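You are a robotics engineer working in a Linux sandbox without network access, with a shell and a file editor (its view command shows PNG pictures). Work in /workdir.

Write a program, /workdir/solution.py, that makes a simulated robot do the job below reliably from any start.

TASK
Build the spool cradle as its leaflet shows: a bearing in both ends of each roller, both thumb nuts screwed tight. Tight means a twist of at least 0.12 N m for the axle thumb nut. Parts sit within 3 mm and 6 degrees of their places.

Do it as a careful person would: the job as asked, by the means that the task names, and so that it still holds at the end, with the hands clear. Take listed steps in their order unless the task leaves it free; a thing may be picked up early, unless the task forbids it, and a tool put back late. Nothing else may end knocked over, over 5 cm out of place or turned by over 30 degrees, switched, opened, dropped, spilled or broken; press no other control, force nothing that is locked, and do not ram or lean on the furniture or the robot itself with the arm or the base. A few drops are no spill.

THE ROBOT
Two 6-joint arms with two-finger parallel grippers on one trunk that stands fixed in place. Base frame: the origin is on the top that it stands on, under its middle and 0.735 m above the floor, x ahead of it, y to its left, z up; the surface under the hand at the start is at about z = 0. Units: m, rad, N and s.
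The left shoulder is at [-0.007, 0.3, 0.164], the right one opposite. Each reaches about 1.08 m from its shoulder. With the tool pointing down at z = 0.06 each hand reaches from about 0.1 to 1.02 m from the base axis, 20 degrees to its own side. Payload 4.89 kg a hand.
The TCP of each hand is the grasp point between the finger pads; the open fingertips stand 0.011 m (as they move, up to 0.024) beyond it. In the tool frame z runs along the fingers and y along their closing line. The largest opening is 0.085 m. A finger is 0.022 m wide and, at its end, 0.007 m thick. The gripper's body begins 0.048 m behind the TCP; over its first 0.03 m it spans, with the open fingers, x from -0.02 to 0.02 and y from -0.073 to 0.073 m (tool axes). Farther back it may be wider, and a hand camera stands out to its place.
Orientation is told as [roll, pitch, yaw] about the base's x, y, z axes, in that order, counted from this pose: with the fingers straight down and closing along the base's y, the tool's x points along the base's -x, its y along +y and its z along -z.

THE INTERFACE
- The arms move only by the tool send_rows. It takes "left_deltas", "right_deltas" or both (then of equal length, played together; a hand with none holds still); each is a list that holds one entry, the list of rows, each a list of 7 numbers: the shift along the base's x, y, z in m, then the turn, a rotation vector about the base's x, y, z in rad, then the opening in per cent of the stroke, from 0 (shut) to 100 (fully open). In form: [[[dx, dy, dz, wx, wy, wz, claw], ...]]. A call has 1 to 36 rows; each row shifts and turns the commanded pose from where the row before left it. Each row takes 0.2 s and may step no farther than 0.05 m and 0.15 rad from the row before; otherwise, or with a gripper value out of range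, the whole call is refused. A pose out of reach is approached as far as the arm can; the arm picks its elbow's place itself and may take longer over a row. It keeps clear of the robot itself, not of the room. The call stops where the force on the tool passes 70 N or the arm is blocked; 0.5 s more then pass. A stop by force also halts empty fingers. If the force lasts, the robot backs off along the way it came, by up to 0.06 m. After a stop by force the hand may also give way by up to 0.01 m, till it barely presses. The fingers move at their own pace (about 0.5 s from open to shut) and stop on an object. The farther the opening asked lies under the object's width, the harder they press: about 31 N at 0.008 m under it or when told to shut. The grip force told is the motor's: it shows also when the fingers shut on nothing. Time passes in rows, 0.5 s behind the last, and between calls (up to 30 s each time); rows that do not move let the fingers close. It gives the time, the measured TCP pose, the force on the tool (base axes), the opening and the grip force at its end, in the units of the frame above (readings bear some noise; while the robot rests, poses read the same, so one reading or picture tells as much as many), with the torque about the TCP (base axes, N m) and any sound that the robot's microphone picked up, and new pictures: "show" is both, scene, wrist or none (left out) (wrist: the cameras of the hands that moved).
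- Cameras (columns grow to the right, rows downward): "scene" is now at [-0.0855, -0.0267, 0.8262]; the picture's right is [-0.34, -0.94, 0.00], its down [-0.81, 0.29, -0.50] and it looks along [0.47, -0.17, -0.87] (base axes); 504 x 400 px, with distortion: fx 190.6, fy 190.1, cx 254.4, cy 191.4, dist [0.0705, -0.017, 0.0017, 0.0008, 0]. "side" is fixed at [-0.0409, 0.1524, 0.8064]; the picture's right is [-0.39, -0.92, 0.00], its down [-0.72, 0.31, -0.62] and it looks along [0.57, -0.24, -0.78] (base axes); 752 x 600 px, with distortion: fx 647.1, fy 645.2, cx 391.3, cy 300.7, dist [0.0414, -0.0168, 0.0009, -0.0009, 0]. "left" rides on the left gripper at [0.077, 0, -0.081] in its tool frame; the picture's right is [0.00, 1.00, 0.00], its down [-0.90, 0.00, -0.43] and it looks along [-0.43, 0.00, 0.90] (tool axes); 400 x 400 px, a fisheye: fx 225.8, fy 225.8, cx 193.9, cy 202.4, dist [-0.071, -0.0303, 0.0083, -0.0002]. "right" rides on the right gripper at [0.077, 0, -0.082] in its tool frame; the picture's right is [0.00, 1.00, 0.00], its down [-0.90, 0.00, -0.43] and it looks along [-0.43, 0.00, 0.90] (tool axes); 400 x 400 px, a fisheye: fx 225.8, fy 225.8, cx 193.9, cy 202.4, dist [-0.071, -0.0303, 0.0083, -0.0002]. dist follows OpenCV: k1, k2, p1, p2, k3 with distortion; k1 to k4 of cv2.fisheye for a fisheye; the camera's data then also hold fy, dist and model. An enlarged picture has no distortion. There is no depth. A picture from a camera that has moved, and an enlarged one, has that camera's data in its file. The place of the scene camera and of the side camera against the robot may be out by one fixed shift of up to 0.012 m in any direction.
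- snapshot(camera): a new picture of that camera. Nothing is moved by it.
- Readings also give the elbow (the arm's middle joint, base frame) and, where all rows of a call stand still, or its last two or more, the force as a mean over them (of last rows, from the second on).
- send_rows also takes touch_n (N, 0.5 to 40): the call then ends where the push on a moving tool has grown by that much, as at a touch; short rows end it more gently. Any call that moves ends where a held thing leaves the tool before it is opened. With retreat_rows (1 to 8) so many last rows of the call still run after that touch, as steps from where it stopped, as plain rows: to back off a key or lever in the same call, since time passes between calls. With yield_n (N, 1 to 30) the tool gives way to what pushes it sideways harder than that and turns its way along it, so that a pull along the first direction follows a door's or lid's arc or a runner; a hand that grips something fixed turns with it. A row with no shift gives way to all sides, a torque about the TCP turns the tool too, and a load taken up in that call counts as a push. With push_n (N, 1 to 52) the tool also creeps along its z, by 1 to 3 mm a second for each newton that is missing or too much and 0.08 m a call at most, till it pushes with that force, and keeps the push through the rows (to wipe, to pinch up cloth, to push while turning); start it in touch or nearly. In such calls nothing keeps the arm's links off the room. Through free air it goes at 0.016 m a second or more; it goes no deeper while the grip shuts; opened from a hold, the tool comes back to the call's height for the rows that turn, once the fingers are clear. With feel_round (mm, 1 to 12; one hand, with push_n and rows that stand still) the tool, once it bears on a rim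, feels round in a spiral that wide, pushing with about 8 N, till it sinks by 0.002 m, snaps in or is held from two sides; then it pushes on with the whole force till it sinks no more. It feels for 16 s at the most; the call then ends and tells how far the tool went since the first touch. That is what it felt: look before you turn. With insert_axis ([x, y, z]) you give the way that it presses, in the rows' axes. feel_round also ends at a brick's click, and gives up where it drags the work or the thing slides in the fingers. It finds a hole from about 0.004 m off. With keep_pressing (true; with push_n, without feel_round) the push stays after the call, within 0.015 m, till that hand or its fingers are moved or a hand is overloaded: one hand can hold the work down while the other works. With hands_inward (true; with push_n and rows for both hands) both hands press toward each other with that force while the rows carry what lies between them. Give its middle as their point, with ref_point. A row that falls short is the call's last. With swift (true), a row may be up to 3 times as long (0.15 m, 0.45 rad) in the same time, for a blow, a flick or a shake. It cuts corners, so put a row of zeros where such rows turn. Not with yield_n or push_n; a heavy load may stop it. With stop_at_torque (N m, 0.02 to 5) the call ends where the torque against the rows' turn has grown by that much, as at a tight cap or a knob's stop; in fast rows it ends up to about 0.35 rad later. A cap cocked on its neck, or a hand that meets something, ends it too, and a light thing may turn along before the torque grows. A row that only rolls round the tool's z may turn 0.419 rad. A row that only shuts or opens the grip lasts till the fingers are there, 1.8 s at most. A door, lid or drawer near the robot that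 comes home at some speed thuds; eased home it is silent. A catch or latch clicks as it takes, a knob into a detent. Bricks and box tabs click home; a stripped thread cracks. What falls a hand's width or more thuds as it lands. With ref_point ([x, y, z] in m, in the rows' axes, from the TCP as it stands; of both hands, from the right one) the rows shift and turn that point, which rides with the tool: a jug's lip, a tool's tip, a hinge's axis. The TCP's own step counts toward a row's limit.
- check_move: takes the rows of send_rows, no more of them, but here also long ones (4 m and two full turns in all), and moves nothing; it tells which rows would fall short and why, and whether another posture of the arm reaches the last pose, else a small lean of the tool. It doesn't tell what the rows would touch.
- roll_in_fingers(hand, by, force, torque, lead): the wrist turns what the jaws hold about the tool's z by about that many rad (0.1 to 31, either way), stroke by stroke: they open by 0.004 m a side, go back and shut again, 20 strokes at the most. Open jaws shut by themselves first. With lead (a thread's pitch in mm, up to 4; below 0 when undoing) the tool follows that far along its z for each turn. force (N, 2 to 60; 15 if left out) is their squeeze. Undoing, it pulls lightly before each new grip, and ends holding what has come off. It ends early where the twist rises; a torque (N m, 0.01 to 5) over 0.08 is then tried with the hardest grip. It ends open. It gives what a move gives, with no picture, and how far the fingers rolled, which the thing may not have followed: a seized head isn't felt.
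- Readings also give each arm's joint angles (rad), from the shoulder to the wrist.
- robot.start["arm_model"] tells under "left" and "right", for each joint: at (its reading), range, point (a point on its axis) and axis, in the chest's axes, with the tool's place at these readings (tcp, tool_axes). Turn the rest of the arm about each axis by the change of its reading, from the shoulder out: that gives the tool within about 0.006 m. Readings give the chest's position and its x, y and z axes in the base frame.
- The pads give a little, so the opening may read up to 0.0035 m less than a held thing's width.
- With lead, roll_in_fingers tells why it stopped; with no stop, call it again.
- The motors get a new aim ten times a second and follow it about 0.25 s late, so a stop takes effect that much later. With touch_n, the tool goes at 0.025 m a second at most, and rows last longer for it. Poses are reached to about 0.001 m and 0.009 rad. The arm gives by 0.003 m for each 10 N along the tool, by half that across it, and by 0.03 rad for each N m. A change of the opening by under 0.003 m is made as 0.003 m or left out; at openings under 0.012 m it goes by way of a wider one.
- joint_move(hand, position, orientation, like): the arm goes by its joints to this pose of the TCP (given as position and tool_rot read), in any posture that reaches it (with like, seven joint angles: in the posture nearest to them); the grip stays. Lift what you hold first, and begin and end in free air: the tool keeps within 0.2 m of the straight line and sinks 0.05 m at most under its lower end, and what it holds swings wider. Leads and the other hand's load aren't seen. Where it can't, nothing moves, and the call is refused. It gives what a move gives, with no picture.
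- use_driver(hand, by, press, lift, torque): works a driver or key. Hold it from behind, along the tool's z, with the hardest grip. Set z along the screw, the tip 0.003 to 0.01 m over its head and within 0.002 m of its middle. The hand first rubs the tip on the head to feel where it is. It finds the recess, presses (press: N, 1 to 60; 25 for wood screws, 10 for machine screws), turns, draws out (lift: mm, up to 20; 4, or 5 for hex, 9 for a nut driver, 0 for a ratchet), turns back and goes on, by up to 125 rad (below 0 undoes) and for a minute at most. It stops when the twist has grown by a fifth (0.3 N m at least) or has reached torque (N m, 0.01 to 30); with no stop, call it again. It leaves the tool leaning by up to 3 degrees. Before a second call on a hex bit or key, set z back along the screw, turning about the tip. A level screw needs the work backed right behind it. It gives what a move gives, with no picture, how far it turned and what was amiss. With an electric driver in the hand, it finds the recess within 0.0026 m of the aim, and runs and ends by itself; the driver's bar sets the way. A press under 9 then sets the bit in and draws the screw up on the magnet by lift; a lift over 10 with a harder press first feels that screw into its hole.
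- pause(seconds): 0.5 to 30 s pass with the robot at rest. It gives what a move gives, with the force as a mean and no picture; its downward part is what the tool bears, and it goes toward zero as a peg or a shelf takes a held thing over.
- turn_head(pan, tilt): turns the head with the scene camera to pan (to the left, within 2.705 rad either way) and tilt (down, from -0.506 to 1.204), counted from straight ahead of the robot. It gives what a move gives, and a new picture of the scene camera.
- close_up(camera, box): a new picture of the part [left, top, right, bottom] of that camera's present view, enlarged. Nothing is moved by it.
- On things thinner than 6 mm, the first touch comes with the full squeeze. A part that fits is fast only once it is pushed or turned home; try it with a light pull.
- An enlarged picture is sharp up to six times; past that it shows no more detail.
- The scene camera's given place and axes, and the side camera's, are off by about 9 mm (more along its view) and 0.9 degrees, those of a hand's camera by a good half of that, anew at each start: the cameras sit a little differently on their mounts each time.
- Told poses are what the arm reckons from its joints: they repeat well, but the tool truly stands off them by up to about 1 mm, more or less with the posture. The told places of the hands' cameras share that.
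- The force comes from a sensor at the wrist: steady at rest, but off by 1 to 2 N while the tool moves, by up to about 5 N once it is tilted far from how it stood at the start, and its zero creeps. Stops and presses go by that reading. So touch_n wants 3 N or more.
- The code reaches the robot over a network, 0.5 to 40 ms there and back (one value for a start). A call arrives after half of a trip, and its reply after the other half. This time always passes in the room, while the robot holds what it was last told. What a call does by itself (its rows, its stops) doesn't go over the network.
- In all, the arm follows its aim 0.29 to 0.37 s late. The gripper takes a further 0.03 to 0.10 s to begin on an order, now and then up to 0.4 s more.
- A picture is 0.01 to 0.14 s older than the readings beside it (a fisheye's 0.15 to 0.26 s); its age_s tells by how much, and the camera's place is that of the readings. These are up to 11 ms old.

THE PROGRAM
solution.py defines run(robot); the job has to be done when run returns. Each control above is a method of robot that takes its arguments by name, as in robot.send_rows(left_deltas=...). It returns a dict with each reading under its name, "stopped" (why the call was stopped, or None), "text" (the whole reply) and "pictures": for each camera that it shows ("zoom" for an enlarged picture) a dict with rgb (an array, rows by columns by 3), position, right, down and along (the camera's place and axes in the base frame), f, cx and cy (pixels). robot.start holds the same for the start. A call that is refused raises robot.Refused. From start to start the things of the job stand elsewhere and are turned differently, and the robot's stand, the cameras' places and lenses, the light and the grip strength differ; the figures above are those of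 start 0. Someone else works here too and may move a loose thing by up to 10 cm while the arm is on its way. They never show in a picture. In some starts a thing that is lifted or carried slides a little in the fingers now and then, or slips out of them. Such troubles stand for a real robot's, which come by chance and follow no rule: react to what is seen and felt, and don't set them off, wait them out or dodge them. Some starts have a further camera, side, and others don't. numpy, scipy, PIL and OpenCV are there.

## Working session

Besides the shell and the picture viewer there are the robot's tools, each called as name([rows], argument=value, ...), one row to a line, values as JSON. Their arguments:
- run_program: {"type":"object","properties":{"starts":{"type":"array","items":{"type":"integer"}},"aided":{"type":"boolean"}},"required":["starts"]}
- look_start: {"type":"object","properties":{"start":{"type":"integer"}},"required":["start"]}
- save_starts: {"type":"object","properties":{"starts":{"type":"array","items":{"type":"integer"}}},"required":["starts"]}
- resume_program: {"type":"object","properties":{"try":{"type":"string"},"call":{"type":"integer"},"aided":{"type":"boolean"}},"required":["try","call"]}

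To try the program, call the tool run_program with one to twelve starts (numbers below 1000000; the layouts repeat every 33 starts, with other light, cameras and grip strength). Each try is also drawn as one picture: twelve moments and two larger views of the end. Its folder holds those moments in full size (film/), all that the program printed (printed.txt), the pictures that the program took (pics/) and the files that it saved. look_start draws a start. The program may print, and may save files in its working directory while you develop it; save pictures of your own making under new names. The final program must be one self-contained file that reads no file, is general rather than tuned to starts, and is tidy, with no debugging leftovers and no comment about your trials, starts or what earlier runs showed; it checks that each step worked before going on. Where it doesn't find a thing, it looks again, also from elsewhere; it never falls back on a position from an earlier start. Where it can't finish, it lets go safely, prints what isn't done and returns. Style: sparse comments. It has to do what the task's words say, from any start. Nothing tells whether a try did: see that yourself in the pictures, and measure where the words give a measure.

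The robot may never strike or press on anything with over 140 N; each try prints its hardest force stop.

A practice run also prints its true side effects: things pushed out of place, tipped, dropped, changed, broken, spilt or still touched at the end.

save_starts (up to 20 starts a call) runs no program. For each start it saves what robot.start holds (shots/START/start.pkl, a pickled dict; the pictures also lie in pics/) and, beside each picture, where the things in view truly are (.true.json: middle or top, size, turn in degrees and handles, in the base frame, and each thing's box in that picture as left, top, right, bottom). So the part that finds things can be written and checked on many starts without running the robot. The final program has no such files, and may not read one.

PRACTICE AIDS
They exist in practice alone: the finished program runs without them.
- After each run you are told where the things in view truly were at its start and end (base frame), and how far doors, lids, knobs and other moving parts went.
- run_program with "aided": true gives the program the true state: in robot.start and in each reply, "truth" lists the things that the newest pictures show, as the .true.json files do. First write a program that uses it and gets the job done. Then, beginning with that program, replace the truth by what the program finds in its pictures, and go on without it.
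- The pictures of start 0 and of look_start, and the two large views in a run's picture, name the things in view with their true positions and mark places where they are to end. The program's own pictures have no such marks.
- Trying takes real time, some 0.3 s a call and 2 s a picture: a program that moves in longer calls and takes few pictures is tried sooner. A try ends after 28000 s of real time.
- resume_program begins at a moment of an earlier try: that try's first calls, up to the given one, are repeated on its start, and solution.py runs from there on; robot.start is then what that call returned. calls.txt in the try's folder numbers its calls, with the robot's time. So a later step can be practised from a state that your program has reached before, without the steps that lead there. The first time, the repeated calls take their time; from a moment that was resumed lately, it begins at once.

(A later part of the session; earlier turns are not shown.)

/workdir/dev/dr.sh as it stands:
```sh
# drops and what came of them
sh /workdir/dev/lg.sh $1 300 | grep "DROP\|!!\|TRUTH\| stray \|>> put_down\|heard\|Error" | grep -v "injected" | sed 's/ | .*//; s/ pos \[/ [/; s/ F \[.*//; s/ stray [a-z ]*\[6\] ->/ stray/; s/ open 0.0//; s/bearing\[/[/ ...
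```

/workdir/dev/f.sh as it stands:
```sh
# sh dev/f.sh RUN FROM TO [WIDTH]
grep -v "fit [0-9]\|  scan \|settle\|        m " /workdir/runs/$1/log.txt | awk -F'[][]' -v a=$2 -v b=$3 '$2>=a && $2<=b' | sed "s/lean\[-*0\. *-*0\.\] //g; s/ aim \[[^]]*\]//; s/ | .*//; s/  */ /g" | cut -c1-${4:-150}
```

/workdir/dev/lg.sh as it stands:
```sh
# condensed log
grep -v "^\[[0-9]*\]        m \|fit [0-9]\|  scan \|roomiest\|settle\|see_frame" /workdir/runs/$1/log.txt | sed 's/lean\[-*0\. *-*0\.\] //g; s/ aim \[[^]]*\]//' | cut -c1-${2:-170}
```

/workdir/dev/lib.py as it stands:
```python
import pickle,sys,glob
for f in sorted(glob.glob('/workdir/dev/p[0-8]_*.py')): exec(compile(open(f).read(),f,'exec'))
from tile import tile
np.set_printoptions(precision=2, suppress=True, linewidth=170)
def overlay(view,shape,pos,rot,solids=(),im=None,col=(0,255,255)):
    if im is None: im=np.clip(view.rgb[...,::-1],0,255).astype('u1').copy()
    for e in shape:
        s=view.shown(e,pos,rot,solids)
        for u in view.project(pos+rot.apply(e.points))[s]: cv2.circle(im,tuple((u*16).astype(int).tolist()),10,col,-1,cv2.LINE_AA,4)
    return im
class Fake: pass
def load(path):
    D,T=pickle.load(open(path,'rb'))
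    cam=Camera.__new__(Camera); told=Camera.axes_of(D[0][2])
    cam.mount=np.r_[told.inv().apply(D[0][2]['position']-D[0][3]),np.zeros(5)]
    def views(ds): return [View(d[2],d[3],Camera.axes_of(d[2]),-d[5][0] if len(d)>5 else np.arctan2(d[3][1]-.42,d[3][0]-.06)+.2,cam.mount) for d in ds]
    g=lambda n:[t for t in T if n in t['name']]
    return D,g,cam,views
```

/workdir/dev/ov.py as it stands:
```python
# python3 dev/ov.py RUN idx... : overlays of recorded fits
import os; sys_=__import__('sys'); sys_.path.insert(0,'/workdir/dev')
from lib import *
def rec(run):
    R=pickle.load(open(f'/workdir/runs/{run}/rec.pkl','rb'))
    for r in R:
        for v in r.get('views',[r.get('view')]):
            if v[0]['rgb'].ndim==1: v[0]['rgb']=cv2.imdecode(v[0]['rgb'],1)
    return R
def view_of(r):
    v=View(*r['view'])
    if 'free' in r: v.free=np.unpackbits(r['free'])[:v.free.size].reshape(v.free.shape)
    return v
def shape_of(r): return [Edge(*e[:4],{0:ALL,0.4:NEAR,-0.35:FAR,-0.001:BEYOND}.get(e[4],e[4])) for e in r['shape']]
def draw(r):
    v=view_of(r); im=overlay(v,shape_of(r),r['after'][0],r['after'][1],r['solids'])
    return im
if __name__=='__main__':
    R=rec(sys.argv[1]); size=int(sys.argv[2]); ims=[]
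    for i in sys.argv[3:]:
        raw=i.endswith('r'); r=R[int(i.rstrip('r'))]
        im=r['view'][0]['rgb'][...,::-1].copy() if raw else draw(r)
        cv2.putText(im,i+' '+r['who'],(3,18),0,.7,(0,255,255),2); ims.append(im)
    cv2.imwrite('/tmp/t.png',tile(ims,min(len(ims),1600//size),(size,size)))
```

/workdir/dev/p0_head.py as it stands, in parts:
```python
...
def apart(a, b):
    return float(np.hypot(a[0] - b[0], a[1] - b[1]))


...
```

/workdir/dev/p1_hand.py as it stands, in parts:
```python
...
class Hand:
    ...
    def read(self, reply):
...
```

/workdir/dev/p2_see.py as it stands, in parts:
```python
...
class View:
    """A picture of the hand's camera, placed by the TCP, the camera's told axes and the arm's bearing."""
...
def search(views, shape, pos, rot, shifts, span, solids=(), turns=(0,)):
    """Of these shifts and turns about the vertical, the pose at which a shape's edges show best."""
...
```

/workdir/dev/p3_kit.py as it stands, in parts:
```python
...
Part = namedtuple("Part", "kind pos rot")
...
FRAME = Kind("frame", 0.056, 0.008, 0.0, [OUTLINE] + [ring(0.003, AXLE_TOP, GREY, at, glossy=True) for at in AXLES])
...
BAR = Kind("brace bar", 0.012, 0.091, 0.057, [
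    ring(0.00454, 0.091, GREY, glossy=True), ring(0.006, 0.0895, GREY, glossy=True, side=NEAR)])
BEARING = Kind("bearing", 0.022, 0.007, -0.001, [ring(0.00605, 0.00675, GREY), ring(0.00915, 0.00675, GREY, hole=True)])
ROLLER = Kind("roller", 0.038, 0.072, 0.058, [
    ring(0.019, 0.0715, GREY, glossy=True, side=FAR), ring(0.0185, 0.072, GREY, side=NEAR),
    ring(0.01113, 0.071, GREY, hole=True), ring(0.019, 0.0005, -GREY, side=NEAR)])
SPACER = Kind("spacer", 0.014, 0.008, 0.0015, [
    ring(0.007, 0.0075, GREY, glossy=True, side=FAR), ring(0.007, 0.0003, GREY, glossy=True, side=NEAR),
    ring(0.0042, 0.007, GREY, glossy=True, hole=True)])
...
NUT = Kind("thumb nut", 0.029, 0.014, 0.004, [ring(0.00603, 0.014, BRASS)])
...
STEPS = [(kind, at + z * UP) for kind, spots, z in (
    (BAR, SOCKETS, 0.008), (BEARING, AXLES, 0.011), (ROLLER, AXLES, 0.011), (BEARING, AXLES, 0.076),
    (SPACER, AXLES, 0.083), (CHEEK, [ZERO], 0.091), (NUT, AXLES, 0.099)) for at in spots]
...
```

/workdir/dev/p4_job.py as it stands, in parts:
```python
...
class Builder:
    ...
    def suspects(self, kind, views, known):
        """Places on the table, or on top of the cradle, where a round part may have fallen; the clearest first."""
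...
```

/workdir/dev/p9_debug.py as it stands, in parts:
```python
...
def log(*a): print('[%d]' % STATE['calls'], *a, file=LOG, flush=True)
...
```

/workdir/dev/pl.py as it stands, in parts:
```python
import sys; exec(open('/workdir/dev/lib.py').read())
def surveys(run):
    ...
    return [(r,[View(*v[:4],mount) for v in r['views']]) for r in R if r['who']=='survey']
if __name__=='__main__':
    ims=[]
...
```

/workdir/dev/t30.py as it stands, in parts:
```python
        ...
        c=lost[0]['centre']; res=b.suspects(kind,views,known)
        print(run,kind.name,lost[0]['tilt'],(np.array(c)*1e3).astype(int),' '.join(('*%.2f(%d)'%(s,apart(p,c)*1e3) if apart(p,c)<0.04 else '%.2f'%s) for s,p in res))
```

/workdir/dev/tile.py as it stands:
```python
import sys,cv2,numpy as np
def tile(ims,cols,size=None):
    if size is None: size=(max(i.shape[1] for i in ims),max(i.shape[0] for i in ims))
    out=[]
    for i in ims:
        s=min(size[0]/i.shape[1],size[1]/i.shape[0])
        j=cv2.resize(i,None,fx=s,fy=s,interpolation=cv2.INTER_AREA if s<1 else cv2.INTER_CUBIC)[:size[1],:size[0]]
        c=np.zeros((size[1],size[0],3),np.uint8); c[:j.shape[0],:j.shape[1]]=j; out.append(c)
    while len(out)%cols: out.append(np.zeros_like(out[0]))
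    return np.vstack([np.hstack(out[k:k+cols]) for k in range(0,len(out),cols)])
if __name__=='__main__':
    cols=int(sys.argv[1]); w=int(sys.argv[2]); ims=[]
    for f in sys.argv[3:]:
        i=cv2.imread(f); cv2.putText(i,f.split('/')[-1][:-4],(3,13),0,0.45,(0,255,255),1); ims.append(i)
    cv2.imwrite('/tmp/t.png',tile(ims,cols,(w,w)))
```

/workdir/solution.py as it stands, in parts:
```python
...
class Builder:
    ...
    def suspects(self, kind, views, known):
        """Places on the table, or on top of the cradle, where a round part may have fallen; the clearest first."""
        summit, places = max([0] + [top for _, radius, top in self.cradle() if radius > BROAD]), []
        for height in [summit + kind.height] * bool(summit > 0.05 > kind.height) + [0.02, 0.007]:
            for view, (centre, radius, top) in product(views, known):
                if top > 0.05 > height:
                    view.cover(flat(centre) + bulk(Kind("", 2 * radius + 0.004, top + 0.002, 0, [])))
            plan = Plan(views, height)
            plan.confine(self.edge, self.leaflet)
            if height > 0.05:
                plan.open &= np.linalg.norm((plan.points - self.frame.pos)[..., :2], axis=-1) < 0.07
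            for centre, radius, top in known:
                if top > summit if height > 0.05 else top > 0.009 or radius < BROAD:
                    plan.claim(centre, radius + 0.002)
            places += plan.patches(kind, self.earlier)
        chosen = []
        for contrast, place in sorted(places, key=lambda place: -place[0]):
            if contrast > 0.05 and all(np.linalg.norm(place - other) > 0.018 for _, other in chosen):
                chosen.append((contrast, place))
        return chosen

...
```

```bash
cd /workdir; cat > dev/t37.py <<'E'
# rank of the true place among the suspects, over the cached cases
import sys,os; exec(open('/workdir/dev/lib.py').read())
from multiprocessing import Pool
cv2.setNumThreads(1)
if os.environ.get('PATCH'): exec(open(os.environ['PATCH']).read())
KINDS={k.name:k for k in (BAR,BEARING,ROLLER,SPACER,NUT)}
def unpack(vs):
    out=[]
    for v in vs:
        if v[0]['rgb'].ndim==1: v[0]['rgb']=cv2.imdecode(v[0]['rgb'],1)
        w=View(*v[:5]); w.free=np.unpackbits(v[5])[:w.free.size].reshape(w.free.shape); out.append(w)
    return out
def one(f):
    c=pickle.load(open(f,'rb')); kind=KINDS[c['kind']]
    if len(sys.argv)>1 and not any(a in c['kind'] for a in sys.argv[1:]): return
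    b=Builder.__new__(Builder); b.built=STEPS[:c['built']]; b.frame=Part(FRAME,*c['frame']); b.edge,b.leaflet=c['edge'],c['leaflet']; b.earlier=unpack(c['earlier'])
    res=b.suspects(kind,unpack(c['views']),c['known']); t=np.array(c['t']['centre'])
    near=0.02 if kind in (BAR,ROLLER) else 0.012
    return '%s %s %d %s '%(f[11:-4].replace('_start','s'),kind.name[:6],c['t']['tilt'],(t*1e3).astype(int))+' '.join(('*%.2f(%d)'%(s,apart(p,t)*1e3) if apart(p,t)<near else '%.2f'%s) for s,p in res).replace('0.','.')
if __name__=='__main__':
  with Pool(2) as P:
    for o in P.map(one,sorted(glob.glob('/tmp/cases/*.pkl')),1):
        if o: print(o)
E
sed -i 's/if contrast > 0.05 and all/if contrast > 0.02 and all/' dev/p4_job.py; time python3 dev/t37.py
```

```text
046s132_0055 brace  90 [ 456 -146    6] *.14(8) .04 .04 .03 .03 .03
046s132_0145 brace  90 [ 474 -146    6] *.13(7) .05 .04 .04 .03
046s132_0278 bearin 180 [611 -96   9] *.50(2) .13 .09 .08 .06 .06
046s132_0788 thumb  180 [ 277 -275    7] *.30(11) .12 .09 .09 .08 .06 .06 .05 .05
046s133_0260 bearin 146 [624  12  13] .64 .48 .31 *.26(4) .24 .21 .18 .16 .10
046s135_0139 bearin 90 [ 518 -270   10] *.22(7) .20 .14 .05 .05 .04 .04
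046s135_0191 bearin 90 [521 -79  10] .17 .14 *.14(4) .06 .06 .06 .05
046s137_0075 brace  90 [ 488 -152    6] *.11(2) .07 .06 .04 .04
046s137_0374 bearin 0 [618 -13   9] .54 .54 *.38(1) .26 .26 .24 .21 .16
046s138_0055 brace  106 [ 402 -184   18] *.18(12) .05 .04 .04 .03 .03 .02
046s138_0092 brace  90 [360  19   6] *.06(4) .04 .02 .02 .02
046s138_0181 brace  75 [ 395 -189   17] *.19(13) .04 .03 .03 .03 .02
046s138_0220 brace  90 [360 -13   6] *.07(9) .04 .04 .03 .02
046s138_0485 bearin 180 [ 393 -289    4] .54 .38 .25 .21 .16 .14 .08
046s141_0058 brace  90 [ 364 -211    6] *.16(2) .07 .05 .04 .04 .04
046s143_0074 brace  90 [ 479 -211    6] *.07(14) .03 .03 .02 .02 .02
046s143_0111 brace  90 [538 -40   6] *.04(10) .03 .03 .03 .03 *.03(10) .02 .02
046s143_0368 roller 90 [ 290 -141   19] *.41(6) .08 .06 .04 .03
046s143_0408 roller 90 [460  20  19] *.52(0) .07 .05 .05 .04
047s165_0073 brace  90 [482   5   6] .15 *.11(5) .04 .04 .03 .03
047s165_0114 brace  90 [424 -83   6] .15 *.12(3) .08 .05 .04 .03
047s167_0258 bearin 6 [494 -95  85] .50 .35 .14 .13 .13 .12 .11 .10
047s176_0289 bearin 7 [ 354 -183   86] .49 .29 .27 .27 .21 .18 .13 .11 .11 .11
048s136_0058 brace  90 [ 527 -252    6] *.23(4) *.10(18) .08 .08 .04 .04 .03
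048s140_0055 brace  90 [564 -68   6] *.23(2) .05 .04 .04 .04 .03 .03
048s140_0088 brace  90 [ 389 -148    6] *.12(4) .05 .03 .03 .03 .03 .03
048s140_0317 roller 83 [345  -1  23] *.40(5) .05 .05 .04 .04 .04 .03
048s143_0057 brace  83 [ 462 -136   11] .18 *.13(12) .05 .03 .03 .03 .03 .03
048s143_0098 brace  90 [541 -84   6] *.04(15) .04 .04 .03 .03 .03 .03 .03
048s143_0179 brace  90 [ 578 -199    6] .09 .09 .06 *.04(8) .03 .03 .03
048s143_0284 brace  90 [565 -41   6] .08 .06 .06 .05 *.05(11) .04 .04
048s143_0553 bearin 90 [ 444 -281   10] .34 .16 .14 .10 *.06(11) .05
048s143_0605 bearin 90 [540 -40  10] .33 .19 *.17(7) .14 .04
048s143_1491 bearin 14 [ 577 -101   19] *.76(11) .50 .49 .31 .31 .24 .20 .18 .17 .15
048s143_1525 bearin 10 [ 567 -102   17] .67 .37 .26 .23 .21 .19 .18 .17 .16
real	1m35.476s
user	3m6.000s
sys	0m2.240s
```

```bash
cd /workdir; sh dev/dr.sh 048_start143 170 | sed -n '31,200p' | sed 's/ roller\[.*//; s/ bar\[.*//' | cut -c1-110 | grep -v "TRUTH$" | head -75
```

```text
[403] stray None 
[403] !! no brace bar is to be seen [ 220.1 -120.7 152. ]
[441] stray None 
[441] !! no brace bar is to be seen [508. -68.6 153.7]
[473] stray (brace bar [564.6 -42.4 0. ] 1.3055) 
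[477] >> put_down
[497] TRUTH 
[540] ## DROP bearing [ 398.3 -142.1 151.2]
[553] TRUTH [ 688 -136 15]/0 [ 648 -124 15]/0 [ 677 -176 15]/0 [ 444 -281 10]/90
[582] stray (bearing [ 443.2 -281.5 0. ] 0.3600) 
[585] >> put_down
[605] TRUTH [ 688 -136 15]/0 [ 648 -124 15]/0 [ 677 -176 15]/0 [540 -40 10]/90
[628] stray (bearing [ 508. -151.4 0. ] 2.7000) 
[633] !! the fingers missed the bearing [ 507.4 -152.2 37.8]
[647] TRUTH [ 688 -136 15]/0 [ 648 -124 15]/0 [ 677 -176 15]/0 [540 -40 10]/90
[672] stray (bearing [ 509.3 -150.1 0. ] 2.7000) 
[677] !! the fingers missed the bearing [ 509.3 -150.6 37.7]
[691] TRUTH [ 688 -136 15]/0 [ 648 -124 15]/0 [ 677 -176 15]/0 [540 -40 10]/90
[760] ## DROP bearing [ 522. -148.4 59.9]
[774] TRUTH [ 688 -136 15]/0 [ 578 -138 4]/0 [ 405 -110 15]/0 [540 -40 10]/90
[805] stray (bearing [ 507.2 -148.1 0. ] 3.0600) 
[811] !! the fingers missed the bearing [ 517.6 -149. 38.6]
[826] TRUTH [ 688 -136 15]/0 [ 578 -138 4]/0 [ 405 -110 15]/0 [540 -40 10]/90
[853] stray (bearing [ 507.8 -146.1 0. ] 0.0000) 
[859] !! the fingers missed the bearing [ 518.2 -146.6 38.4]
[874] TRUTH [ 688 -136 15]/0 [ 578 -138 4]/0 [ 405 -110 15]/0 [540 -40 10]/90
[1008] !! no bearing is to be seen [ 405.3 -111.3 151.9]
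[1021] TRUTH [ 353 -181 15]/0 [ 405 -111 80]/0 [ 405 -110 15]/0 [540 -40 10]/90
[1042] stray (bearing [ 410.5 -115.5 83. ] 0.9000) 
[1047] !! the fingers missed the bearing [ 416.7 -107.9 109. ]
[1061] TRUTH [ 355 -183 15]/0 [ 411 -116 80]/0 [ 411 -115 15]/0 [540 -40 10]/90
[1100] stray (bearing [ 405.4 -118.6 83. ] 2.1600) 
[1105] !! the fingers missed the bearing [ 410.9 -126.5 108.3]
[1120] TRUTH [ 351 -187 15]/0 [ 406 -119 80]/0 [ 406 -119 15]/0 [540 -40 10]/90
[1153] stray (bearing [ 399.3 -120.9 83. ] 1.8000) 
[1158] !! the fingers missed the bearing [ 401.1 -130.8 108.5]
[1172] TRUTH [ 347 -191 15]/0 [ 399 -120 80]/0 [ 399 -120 15]/0 [540 -40 10]/90
[1207] stray (bearing [ 392.7 -122. 83. ] 1.9800) 
[1212] !! the fingers missed the bearing [ 396.7 -131.7 108.7]
[1226] TRUTH [ 343 -195 15]/0 [ 393 -123 80]/0 [ 393 -122 15]/0 [540 -40 10]/90
[1259] stray (bearing [ 390.6 -116. 83. ] 0.1800) 
[1264] !! the fingers missed the bearing [ 400.9 -114.2 108.4]
[1278] TRUTH [ 344 -190 15]/0 [ 391 -116 80]/0 [ 391 -116 15]/0 [540 -40 10]/90
[1313] stray (bearing [ 389.4 -108.7 83. ] 0.5400) 
[1318] !! the fingers missed the bearing [ 398. -102.9 108.1]
[1332] TRUTH [ 344 -187 15]/0 [ 387 -110 80]/0 [ 387 -110 15]/0 [540 -40 10]/90
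[1367] stray (bearing [ 381.8 -114.6 83. ] 2.5200) 
[1372] !! the fingers missed the bearing [ 389.8 -120.8 108.6]
[1386] TRUTH [ 342 -193 15]/0 [ 383 -116 80]/0 [ 382 -115 15]/0 [540 -40 10]/90
[1413] stray (bearing [ 375.3 -115.6 83. ] 1.4400) 
[1418] !! the fingers missed the bearing [ 373.9 -125.5 108.4]
[1432] TRUTH [ 340 -194 15]/0 [ 376 -114 80]/0 [ 376 -114 15]/0 [540 -40 10]/90
[1471] stray (bearing [ 376.7 -120.6 83. ] 3.0600) 
[1474] >> put_down
[1478] ## DROP bearing [520.4 -39.8 157.8]
[1491] TRUTH [ 577 -101 19]/14 [532 -48 104]/14 [521 -36 40]/14 [540 -40 10]/92
[1508] stray (bearing [503.4 -45.3 8. ] 0.5400) 
[1511] !! the fingers met something over the fallen bearing [512.2 -40.2 109.2]
[1525] TRUTH [ 567 -102 17]/10 [502 -41 81]/10 [511 -34 17]/10 [547 -22 4]/3
[1546] stray (bearing [ 552. -114. 8.] None) 
[1548] !! the fingers met something over the fallen bearing [ 552.2 -114.1 110.3]
```

```bash
cd /workdir; sh dev/f.sh 048_start143 565 700 200 | grep "see_stray\|roomiest\|grasp\|lower\|>> \|!!" | grep -v "roomiest \[\[ 6" | head -48; grep -n "recognise" runs/048_start143/log.txt | awk -F'[][]' '$2>=616 && $2<=630' | cut -c1-120
```

```text
[570] lower 0.1040 4 [ 0. 0. -23.7] -> 0.1039 pos [ 403.7 -110.7 127.6] F [ 0.8 -0.3 1.2] open 10.9 
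[574] see_stray bearing [ 496. -150. 0.] -> [(bearing [ 506.5 -151.4 0. ] 3.0600), 0.6720] 
[576] see_stray bearing [ 516. -150. 0.] -> [(bearing [ 505.4 -151.4 0. ] 3.0600), 0.6855] 
[578] see_stray bearing [ 496. -168. 0.] -> [(bearing [ 510.4 -154.9 0. ] 2.1600), 0.5855] 
[580] see_stray bearing [ 442. -288. 0.] -> [(bearing [ 443.2 -281.5 0. ] 0.3600), 0.8288] 
[582] see_stray bearing [ 544. -266. 0.] -> [(bearing [ 553.2 -276.6 0. ] 0.5400), 0.3833] 
[582] >> retrieve (bearing [ 443.2 -281.5 0. ] 0.3600)
[582] roomiest [[ 443.2 -281.5 2. ], 0.3600, 0.8000] room -17.1
[582] roomiest [[ 443.2 -281.5 2. ], -2.7816, 0] room -14.1
[582] roomiest [[ 443.2 -281.5 2. ], 0.3600, 0.4000] room -11.0
[582] roomiest [[ 443.2 -281.5 2. ], -1.2108, 0] room 1.8
[584] lower 0.0020 5 [ 0. 0. -23.7] -> 0.0020 pos [ 443.2 -281.3 25.7] F [ 1. -0.3 1. ] open 19.2 
[585] grasp (bearing [ 440. -282.7 11. ] lean[-31.7 84.2] yaw20.6) 0.0070 -> None open 7.3
[585] >> put_down
[585] roomiest [[540. -40. 0.], 1.2998, 0.8000] room 126.2
[589] lower 0.0050 4 [ 0.2 0. -14.7] -> 0.0111 pos [539.7 -40. 25.8] F [ 1.3 -0.2 1.7] open 6.8 stopped in row
[613] roomiest [[539. -36. 1.5], -1.5756, 0] room 83.9
[620] lower 0.1040 4 [ 0. 0. -23.7] -> 0.1044 pos [ 403.2 -110.8 128.1] F [ 1.2 -0.3 1.2] open 10.9 
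[624] see_stray bearing [ 496. -154. 0.] -> [(bearing [ 507.8 -151.4 0. ] 2.8800), 0.6888] 
[626] see_stray bearing [ 516. -150. 0.] -> [(bearing [ 508. -151.4 0. ] 2.7000), 0.6943] 
[628] see_stray bearing [544. -34. 0.] -> [(bearing [545.2 -34.1 0. ] 1.4400), 0.4904] 
[628] >> retrieve (bearing [ 508. -151.4 0. ] 2.7000)
[628] roomiest None room -inf
[628] roomiest [[ 508. -151.4 2. ], -0.4416, 0] room 13.2
[628] roomiest [[ 508. -151.4 2. ], -0.4416, 0.4000] room 32.0
[628] roomiest [[ 508. -151.4 2. ], -2.0124, 0] room 27.3
[630] lower 0.0020 5 [ 0. 0. -23.7] -> 0.0130 pos [ 507.5 -151.8 36.7] F [ 1.4 -0.6 1.3] open 34.3 stopped in row
[633] !! the fingers missed the bearing pos [ 507.4 -152.2 37.8] F [ 1. -0.6 0.6] open 29.9 
[633] >> recover bearing [44. 10. 11.] 2
[655] roomiest [[538. -34. 1.5], -1.5738, 0] room 84.4
[662] lower 0.1040 4 [ 0. 0. -23.7] -> 0.1033 pos [ 404.4 -110.5 127. ] F [ 1.1 -0.5 1.3] open 10.9 
[666] see_stray bearing [ 496. -152. 0.] -> [(bearing [ 507.8 -149.4 0. ] 2.8800), 0.6832] 
[668] see_stray bearing [ 516. -150. 0.] -> [(bearing [ 509.3 -150.1 0. ] 2.7000), 0.6882] 
[670] see_stray bearing [544. -34. 0.] -> [(bearing [547.9 -34.1 0. ] 1.4400), 0.4906] 
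[672] see_stray bearing [ 538. -268. 0.] -> [(bearing [ 549.8 -282.6 0. ] 1.6200), 0.4251] 
[672] >> retrieve (bearing [ 509.3 -150.1 0. ] 2.7000)
[672] roomiest None room -inf
[672] roomiest [[ 509.3 -150.1 2. ], -0.4416, 0] room 13.0
[672] roomiest [[ 509.3 -150.1 2. ], -0.4416, 0.4000] room 30.5
[672] roomiest [[ 509.3 -150.1 2. ], -2.0124, 0] room 28.3
[674] lower 0.0020 5 [ 0. 0. -23.7] -> 0.0132 pos [ 509.4 -150.6 36.9] F [ 1.5 -0.4 1.5] open 34.1 stopped in row
[677] !! the fingers missed the bearing pos [ 509.3 -150.6 37.7] F [ 1. -0.1 0.8] open 29.9 
[677] >> recover bearing [44. 10. 11.] 3
448:[624]      fit 122 recognise moved [-0.1  0.1  0. ] [0. 0. 0.] support 0.21 
450:[626]      fit 123 recognise moved [-0.2 -0.2  0. ] [0. 0. 0.] support 0.19 
452:[628]      fit 124 recognise moved [0.5 0.2 0. ] [0. 0. 0.] support 0.23 
```

```bash
cd /workdir; grep -n "recognise" runs/048_start143/log.txt | awk -F'[][]' '$2>=579 && $2<=581' | cut -c1-60; grep -B1 "see_stray bearing" runs/046_start135/log.txt | awk -F'[][]' '$2>=139 && $2<=275' | cut -c1-110 | paste - - | sed 's/  */ /g; s/recognise.*support//' | cut -c1-130 | head -30
```

```text
412:[580]      fit 111 recognise moved [0.1 0.2 0. ] [0. 0. 
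[162] fit 41  0.15 	[162] see_stray bearing [ 514. -266. 0.] -> [(bearing [ 521.8 -267.4 0. ] 2.3400), 0.6482] 
[164] fit 42  0.60 	[164] see_stray bearing [ 512. -170. 8.] -> [(bearing [ 524.9 -169.3 8. ] None), 1.1000] 
[166] fit 43  0.11 	[166] see_stray bearing [156. 6. 0.] -> [(bearing [163.8 11.2 0. ] 2.5200), 0.6037] 
[168] fit 44  0.24 	[168] see_stray bearing [272. -96. 0.] -> [(bearing [270.6 -94.8 0. ] 0.3600), 0.6453] 
[214] fit 56  0.10 	[214] see_stray bearing [524. -76. 0.] -> [(bearing [518.6 -77.4 0. ] 1.0800), 0.6149] 
[216] fit 57  0.21 	[216] see_stray bearing [ 346. -114. 0.] -> [(bearing [ 348.6 -110.1 0. ] 3.0600), 0.6367] 
[218] fit 58  0.00 	[218] see_stray bearing [304. 76. 0.] -> [(bearing [315.8 90.4 0. ] 1.6200), 0.5364] 
[220] fit 59  0.00 	[220] see_stray bearing [404. 80. 0.] -> [(bearing [393.4 90.5 0. ] 1.6200), 0.5193] 
[222] fit 60  0.00 	[222] see_stray bearing [274. 74. 0.] -> [(bearing [288.4 84.5 0. ] 1.6200), 0.3662] 
[266] fit 71  0.16 	[266] see_stray bearing [520. -86. 0.] -> [(bearing [518.6 -79.5 0. ] 1.2600), 0.6233] 
[268] fit 72  0.22 	[268] see_stray bearing [ 348. -114. 0.] -> [(bearing [ 349.2 -110.1 0. ] 3.0600), 0.6300] 
[270] fit 73  0.14 	[270] see_stray bearing [ 466. -188. 8.] -> [(bearing [ 454. -186.8 8. ] 1.2600), 0.3733] 
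```

```bash
cd /workdir; python3 dev/ov.py 048_start143 300 111r 124r 122r; cp /tmp/t.png /tmp/a.png; python3 dev/ov.py 046_start135 300 41r 56r 57r 71r 43r; python3 -c "
import cv2,numpy as np
a=cv2.imread('/tmp/a.png');b=cv2.imread('/tmp/t.png');a=np.pad(a,((0,0),(0,b.shape[1]-a.shape[1]),(0,0)));cv2.imwrite('/tmp/t.png',np.vstack([a,b]))"
```

```text
(no output)
```

View /tmp/t.png

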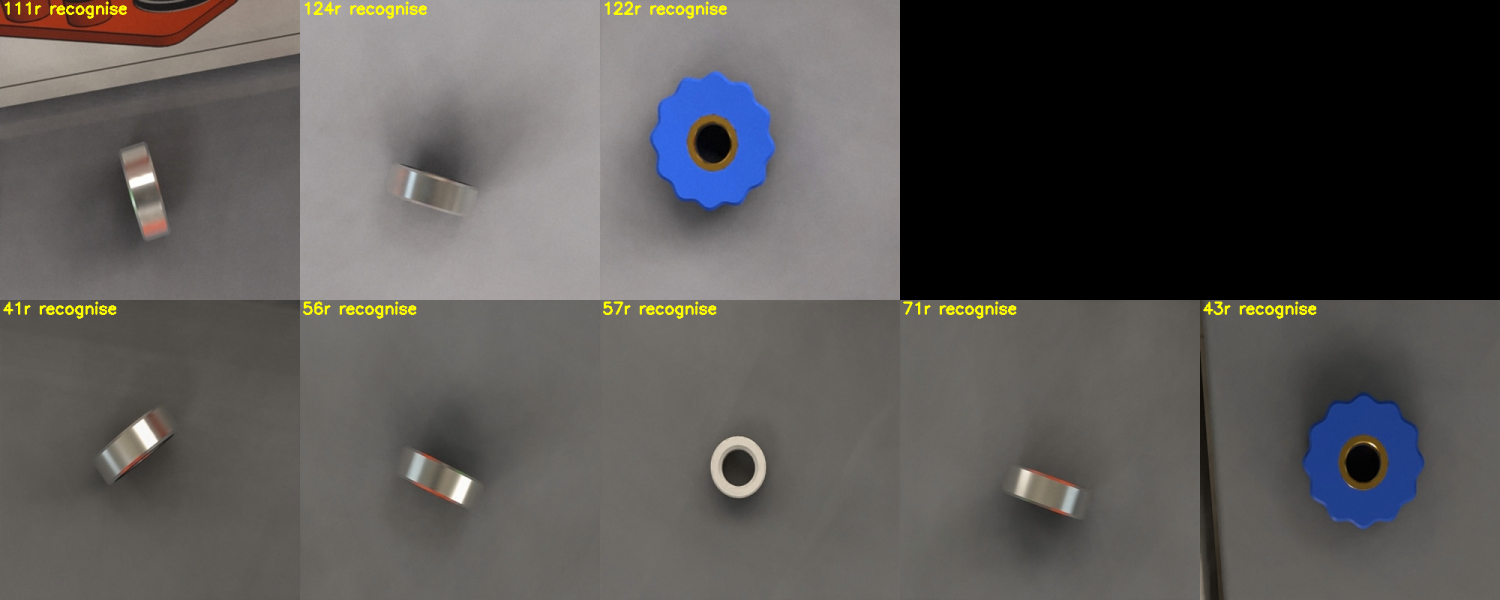

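```bash
cd /workdir; cat > dev/t38.py <<'E'
import sys,re,time; sys.path.insert(0,'/workdir/dev'); from ov import *
import os
def cases(run):
    R=rec(run); L=open('/workdir/runs/%s/log.txt'%run).read().split('\n'); last=None; out=[]
    for a,b in zip(L,L[1:]):
        m=re.search(r'fit (\d+) recognise',a); s=re.search(r'see_stray (bearing|spacer|thumb nut) \[([^]]*)\]',b)
        if m and s:
            i=int(m[1]); T=[r for r in R[:i] if r['who']=='survey'][-1]['truth']
            spot=np.array(s[2].split(),float)/1e3
            near=[t for t in T.values() if apart(t['centre'],spot)<0.016 and abs(t['centre'][2]-spot[2]-.005)<.012]
            out.append((run,i,s[1],spot,view_of(R[i]),near))
    return out
if not os.path.exists('/tmp/strays.pkl'):
    C=[]
    for run in sorted(os.listdir('/workdir/runs')):
        if run[:3] in ('041','045','046','048') and os.path.exists('/workdir/runs/%s/rec.pkl'%run):
            for c in cases(run):
                key=(c[0],c[2],tuple(np.round(c[3]/.01)))
                if key not in [k for k,_ in C]: v=c[4]; C.append((key,c[:4]+((v.picture,v.tcp,v.told,v.bearing,v.eye,v.axes,np.packbits(v.free)),c[5])))
    pickle.dump([c for _,c in C],open('/tmp/strays.pkl','wb'))
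C=pickle.load(open('/tmp/strays.pkl','rb'))
def mk(v):
    w=View(*v[:4],np.zeros(8)); w.eye,w.axes=v[4:6]; w.free=np.unpackbits(v[6])[:w.free.size].reshape(w.free.shape); return w
KINDS={k.name:k for k in (BAR,BEARING,ROLLER,SPACER,NUT)}
if __name__=='__main__':
  print(len(C))
  import collections
  print(collections.Counter((c[2],' '.join('%s/%d'%(t['name'].split()[-1],round(t['tilt']/45)*45) for t in c[5]),int(c[3][2]*1e3)) for c in C))
E
time python3 dev/t38.py
```

```text
249
Counter({('bearing', '', 0): 56, ('thumb nut', '', 0): 50, ('bearing', '', 83): 33, ('bearing', '', 8): 23, ('bearing', 'bearing/0', 83): 14, ('spacer', '', 8): 13, ('spacer', '', 0): 13, ('spacer', '', 83): 8, ('bearing', 'nut/0', 0): 7, ('bearing', 'bearing/90', 0): 6, ('thumb nut', '', 99): 4, ('spacer', 'bearing/0', 83): 4, ('bearing', 'bearing/0', 8): 3, ('bearing', 'spacer/0', 0): 3, ('spacer', 'nut/0', 0): 2, ('bearing', 'bearing/0', 5): 2, ('bearing', 'bearing/180', 5): 1, ('thumb nut', 'nut/180', 0): 1, ('thumb nut', '', 5): 1, ('thumb nut', '', 72): 1, ('bearing', 'bearing/135', 5): 1, ('bearing', 'bearing/180', 0): 1, ('bearing', 'bearing/0', 0): 1, ('spacer', 'bearing/0', 8): 1})
real	0m3.526s
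user	0m2.878s
sys	0m0.833s
```

```bash
cd /workdir; ls; ls dev | head -100; wc -l dev/p*.py; cat dev/mk.sh
```

```text
__pycache__
dev
pics
runs
shots
solution.py
start0
base.py
dr.sh
ds.py
e1.py
e10.py
e11.py
e2.py
e3.py
e4.py
e5.py
e6.py
e7.py
e8.py
e9.py
ed.py
f.sh
geo.py
geo2.py
lg.sh
lib.py
mk.sh
old_1_hand_v9.txt
old_2_see_v9.txt
old_3_kit_v9.txt
old_4_job_v9.txt
old_p1_v7.txt
old_p3_v7.txt
old_p3_v8.txt
old_p4_fingertip.txt
old_p4_v5.txt
old_p4_v6.txt
old_p4_v7.txt
old_p4_v8.txt
ov.py
p0_head.py
p1_hand.py
p2_see.py
p3_kit.py
p4_job.py
p9_debug.py
pl.py
pr.py
rep.sh
t1.py
t10.py
t11.py
t12.py
t13.py
t14.py
t15.py
t16.py
t17.py
t18.py
t19.py
t2.py
t20.py
t21.py
t22.py
t23.py
t24.py
t25.py
t26.py
t27.py
t28.py
t29.py
t3.py
t30.py
t31.py
t32.py
t33.py
t34.py
t35.py
t36.py
t37.py
t38.py
t4.py
t5.py
t6.py
t7.py
t8.py
t9.py
tile.py
tq.py
tw.py
v1.py
v2.py
x1.py
x2.py
   54 dev/p0_head.py
  207 dev/p1_hand.py
  223 dev/p2_see.py
  269 dev/p3_kit.py
  667 dev/p4_job.py
  143 dev/p9_debug.py
   14 dev/pl.py
    8 dev/pr.py
 1585 total
cd /workdir
if [ "$1" = final ]; then cat dev/p[0-8]_*.py > solution.py; else cat dev/p[0-9]_*.py > solution.py; fi
if [ -n "$2" ]; then sed -i "s/^RESUME = None/RESUME = ('$1', $2)/" solution.py; fi
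if [ -n "$3" ]; then sed -i "s/^LIMIT = None/LIMIT = $3/" solution.py; fi
if [ -n "$INJECT" ]; then sed -i "s/^INJECT = 0/INJECT = $INJECT/" solution.py; fi
python3 -m py_compile solution.py; wc -l solution.py
```

```bash
cd /workdir; cat dev/p0_head.py dev/p1_hand.py
```

```text
"""Builds the spool cradle with the left hand, guided by its camera and by touch."""
from collections import namedtuple
from itertools import product, takewhile

import cv2
import numpy as np
from scipy.ndimage import gaussian_filter1d
from scipy.optimize import least_squares
from scipy.spatial.transform import Rotation as Rot

UP = np.array([0.0, 0.0, 1.0])
ZERO = np.zeros(3)
LEVEL = Rot.identity()


class Mishap(Exception):
    """Something did not go as meant."""


def mm(*values):
    return np.array(values, float) / 1000


def spin(angle):
    return Rot.from_rotvec(angle * UP)


def wrap(angle):
    return (angle + np.pi) % (2 * np.pi) - np.pi


def heading(angle):
    return np.stack([np.cos(angle), np.sin(angle), np.zeros_like(angle, float)], -1)


def flat(vector):
    return np.array([vector[0], vector[1], 0.0])


def at_height(point, z):
    return np.array([point[0], point[1], z])


def apart(a, b):
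    return float(np.hypot(a[0] - b[0], a[1] - b[1]))


def swing_twist(rot):
    """Splits a rotation into a lean (level rotation vector) after a turn about the vertical."""
    q = rot.as_quat()
    yaw = wrap(2 * np.arctan2(q[2], q[3]))
    return (rot * spin(-yaw)).as_rotvec(), yaw


# ---------------------------------------------------------------- the hand

STROKE = 0.085
STIFFNESS = 2200
PUSH = 54


def tip_length(opening):
    """How far the fingertips stand beyond the TCP."""
    return float(np.interp(opening, [0.0, 0.022, 0.029, 0.038, 0.056, 0.07, 0.085],
                           [0.0237, 0.0237, 0.0233, 0.0223, 0.019, 0.0155, 0.0107]))


def tips(opening, pitch=0.0):
    """The lowest point between the fingertips, with the hand pitched about their closing line."""
    return np.array([0.01 * np.sign(pitch), 0, -tip_length(opening)])


def leaning(yaw, pitch):
    """The lean of a hand that is pitched about its closing line; above zero, the camera rises."""
    return pitch * heading(yaw + np.pi / 2)


def skin(opening):
    """Points on the hand's outside, in its own axes."""
    half, tip = 500 * opening, -1000 * tip_length(opening)
    boxes = [(-11, 11, half, half + 8, tip, tip + 12), (-11, 11, half, half + 14, tip + 12, tip + 36),
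             (-20, 20, half, half + 28, tip + 36, 30), (-20, 20, half, 65 + half / 5, 30, 80),
             (-20, 20, 0, half, 48, 80), (-38, 38, 0, 38, 80, 140), (-95, -38, 0, 16, 68, 100),
             (28, 52, 0, 20, 63, 100), (-50, 50, 0, 50, 140, 260)]
    points = []
    for box in boxes:
        step = 5 if box[4] < 70 else 15
        ticks = [np.linspace(low, high, int((high - low) / step) + 2) for low, high in np.reshape(box, (3, 2))]
        block = np.stack(np.meshgrid(*ticks, indexing="ij"), -1)
        points += [face.reshape(-1, 3) for face in (block[0], block[-1], block[:, -1], block[:, :, 0])]
    points = np.vstack(points) / 1000
    return np.vstack([points, points * [1, -1, 1]])


class Hand:
    """One arm. Its own axes are the base's at yaw 0: z up the fingers, the camera towards -x."""

    def __init__(self, robot, side):
        self.robot, self.side = robot, side
        self.shoulder = np.add(robot.start["chest position"], robot.start["arm_model"][side]["point"][0])
        self.read(robot.start)
        self.claw = min(self.opening, STROKE)
        self.accept()

    def read(self, reply):
        side = self.side
        self.pos = np.array(reply[side + "_position"], float)
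        self.rot = Rot.from_euler("xyz", reply[side + "_tool_rot"])
        self.force = np.array(reply[side + "_ft_force"], float)
        self.torque = np.array(reply[side + "_wrist_torque"], float)
        self.opening = reply[side + "_opening"]
        self.joints = reply[side + "_joint angles"]
        self.stopped = reply["stopped"]

    def accept(self):
        """Takes the measured pose as the commanded one."""
        self.aim, self.aim_rot = self.pos.copy(), self.rot

    @property
    def yaw(self):
        """The commanded yaw, counted on the branch that the wrist is wound to."""
        wound = self.joints[6] - self.joints[0] if self.side == "left" else self.joints[0] - self.joints[6]
        return wound + wrap(swing_twist(self.aim_rot)[1] - wound)

    def stretch(self, tcp, rot):
        """How far out from the shoulder, and how far above it, the forearm ends."""
        wrist = tcp + rot.apply(0.242 * UP) - self.shoulder
        out = flat(wrist) / np.hypot(*wrist[:2])
        link = np.cross(rot.apply(UP), np.cross(UP, out))
        link *= 0.1 / np.linalg.norm(link)
        return np.sqrt(max(wrist[:2] @ wrist[:2] - 0.133 ** 2, 0)) + link @ out, wrist[2] + link[2]

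    def ceiling(self, point, rot=LEVEL):
        """How high the TCP can stand over a point; out of reach, this is below the table."""
        span, rise = self.stretch(flat(point), rot)
        return np.sqrt(max(0.81 ** 2 - span ** 2, 0)) - rise

    def manages(self, tcp, rot, drop):
        """Whether the hand can come down this far to a pose, with the wrist well above the table."""
        span, rise = self.stretch(tcp, rot)
        return span > 0.2 and self.shoulder[2] + rise > 0.16 and self.ceiling(tcp, rot) > tcp[2] + drop

    def inward(self, point, height, rot=LEVEL):
        """The nearest place to a point at which the TCP can stand this high."""
        while self.ceiling(point, rot) < height:
            point = point + 0.005 * flat(self.shoulder - point)
        return at_height(point, height)

    def yaws(self, point, every=np.pi / 12):
        """Yaws that the wrist can be wound to over a point."""
        middle = np.arctan2(*(point - self.shoulder)[1::-1]) + np.arcsin(0.133 / apart(point, self.shoulder))
        return np.arange(middle - 2.85, middle + 2.85, every)

    def move(self, pos=None, yaw=None, lean=None, opening=None, step=0.04, rest=0, pivot=ZERO, **options):
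        """Goes straight to a pose; pos is that of the pivot (hand axes), else of the TCP."""
        pos0, yaw0, lean0 = self.aimed(pivot), self.yaw, swing_twist(self.aim_rot)[0]
        shift = ZERO if pos is None else pos - pos0
        turn = 0.0 if yaw is None else yaw - yaw0
        tilt = ZERO if lean is None else lean - lean0
        if opening is not None:
            self.claw = float(np.clip(opening, 0.0, STROKE))
        count = int(max(1, np.ceil(np.linalg.norm(shift) / step),
                        np.ceil((abs(turn) + np.linalg.norm(tilt)) / 0.13)))
        shares = [k / count for k in range(1, count + 1)] + [1.0] * rest
        for first in range(0, len(shares), 36):
            began, rows = self.aim, []
            for share in shares[first:first + 36]:
                rot = Rot.from_rotvec(lean0 + share * tilt) * spin(yaw0 + share * turn)
                # The robot rounds its rows; rounding here keeps the commanded pose known.
                d = np.round(pos0 + share * shift - rot.apply(pivot) - self.aim, 4)
                w = np.round((rot * self.aim_rot.inv()).as_rotvec(), 3)
                self.aim, self.aim_rot = self.aim + d, Rot.from_rotvec(w) * self.aim_rot
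                rows.append([*map(float, d), *map(float, w), 100 * self.claw / STROKE])
            self.read(self.robot.send_rows(**{self.side + "_deltas": [rows]}, **options))
            if self.stopped:
                way = self.aim - began
                if way.any():
                    self.aim = self.aim + way * (way @ (self.pos - self.aim)) / (way @ way)
                if "touch_n" not in options or np.linalg.norm(self.pos - self.aim) > 0.0015:
                    self.accept()
                return False
        return True

    def go(self, pos, yaw=None, lean=None, **options):
        """A move that has to arrive."""
        if not self.move(pos, yaw, lean, **options) or np.linalg.norm(self.pos - self.aim) > 0.004:
            self.accept()
            raise Mishap("the hand did not get through (%s)" % (self.stopped or "out of reach"))

    def climb(self, height, step=0.04):
        """Rises to a height: straight up as far as the arm reaches, and from there inward."""
        straight = min(height, self.ceiling(self.aim, self.aim_rot))
        if self.aim[2] < straight - 0.001:
            self.go(at_height(self.aim, straight), step=step)
        if self.aim[2] < height - 0.001:
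            self.go(self.inward(self.aim, height, self.aim_rot), step=step)

    def travel(self, pos, yaw, opening=None):
        """Goes up and across to a place, or as near to it as the hand reaches with its fingers downward."""
        self.climb(pos[2])
        self.go(self.inward(pos, pos[2]), yaw, ZERO, opening=opening, rest=2)

    def point(self, pivot):
        return self.pos + self.rot.apply(pivot)

    def aimed(self, pivot):
        return self.aim + self.aim_rot.apply(pivot)

    def settle(self, pos, yaw=None, lean=None, pivot=ZERO):
        """Goes as near to a pose as the arm's steps of a millimetre allow."""
        self.go(pos, yaw, lean, pivot=pivot, rest=2)
        for _ in range(3):
            miss = self.point(pivot) - pos
            wide = abs(miss) > [0.00055, 0.00055, 0.001]
            if not wide.any():
                break
            self.aim = self.aim + 0.7 * miss * wide
            self.go(pos, pivot=pivot, rest=2)

    def lower(self, z, force, pivot=ZERO):
        """Goes down until the pivot is at this height or meets that force; gives the height reached."""
        self.move(self.aim + (z - self.point(pivot)[2]) * UP, step=0.0045, rest=2, touch_n=force)
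        return self.point(pivot)[2]

    def sag(self, force):
        """How far the arm gives under a push from below: upward, and a little outward."""
        return force / STIFFNESS * (UP + 0.18 * flat(self.pos - self.shoulder) / apart(self.pos, self.shoulder))

    def press(self, spot, pivot, home):
        """From a touch, pushes the pivot down to a spot, or until something seats there; gives the height reached."""
        free, height, stops = self.force[2], np.inf, 0
        for _ in range(15):
            here, borne = self.point(pivot), self.force[2] - free
            left, sank, height = here[2] - spot[2], height - here[2], here[2]
            seated = left < 0.002 and sank < 0.0008
            if left < -0.003 or (seated if home else left < 0.003) or stops > 2:
                break
            # A stop takes the push away; it is built up again before the next long stroke.
            way = 0.009 if borne < 8 else min(max(left, 0) + 0.004 * home, 0.03)
            stops += not self.move(at_height(spot - self.sag(max(borne, 20)), self.aimed(pivot)[2] - way), step=0.004,
                                   rest=2, pivot=pivot, touch_n=float(np.clip(PUSH - borne, 4, 35)))
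        height = self.point(pivot)[2]
        self.unload(free)
        return height

    def bear(self, force):
        """Pushes down on what is held."""
        self.move(self.aim - self.sag(force), step=0.004, rest=2)

    def ease(self):
        """Stops pushing downward."""
        self.move(self.aim + self.sag(STIFFNESS * max(self.pos[2] + 0.0003 - self.aim[2], 0)))

    def unload(self, free):
        """Eases off until the hand no longer pushes."""
        for _ in range(4):
            self.move(self.aim + self.sag(max(self.force[2] - free, 0)) + 0.003 * UP, step=0.008, rest=2)
            if self.force[2] - free < 3:
                break
        self.accept()
```

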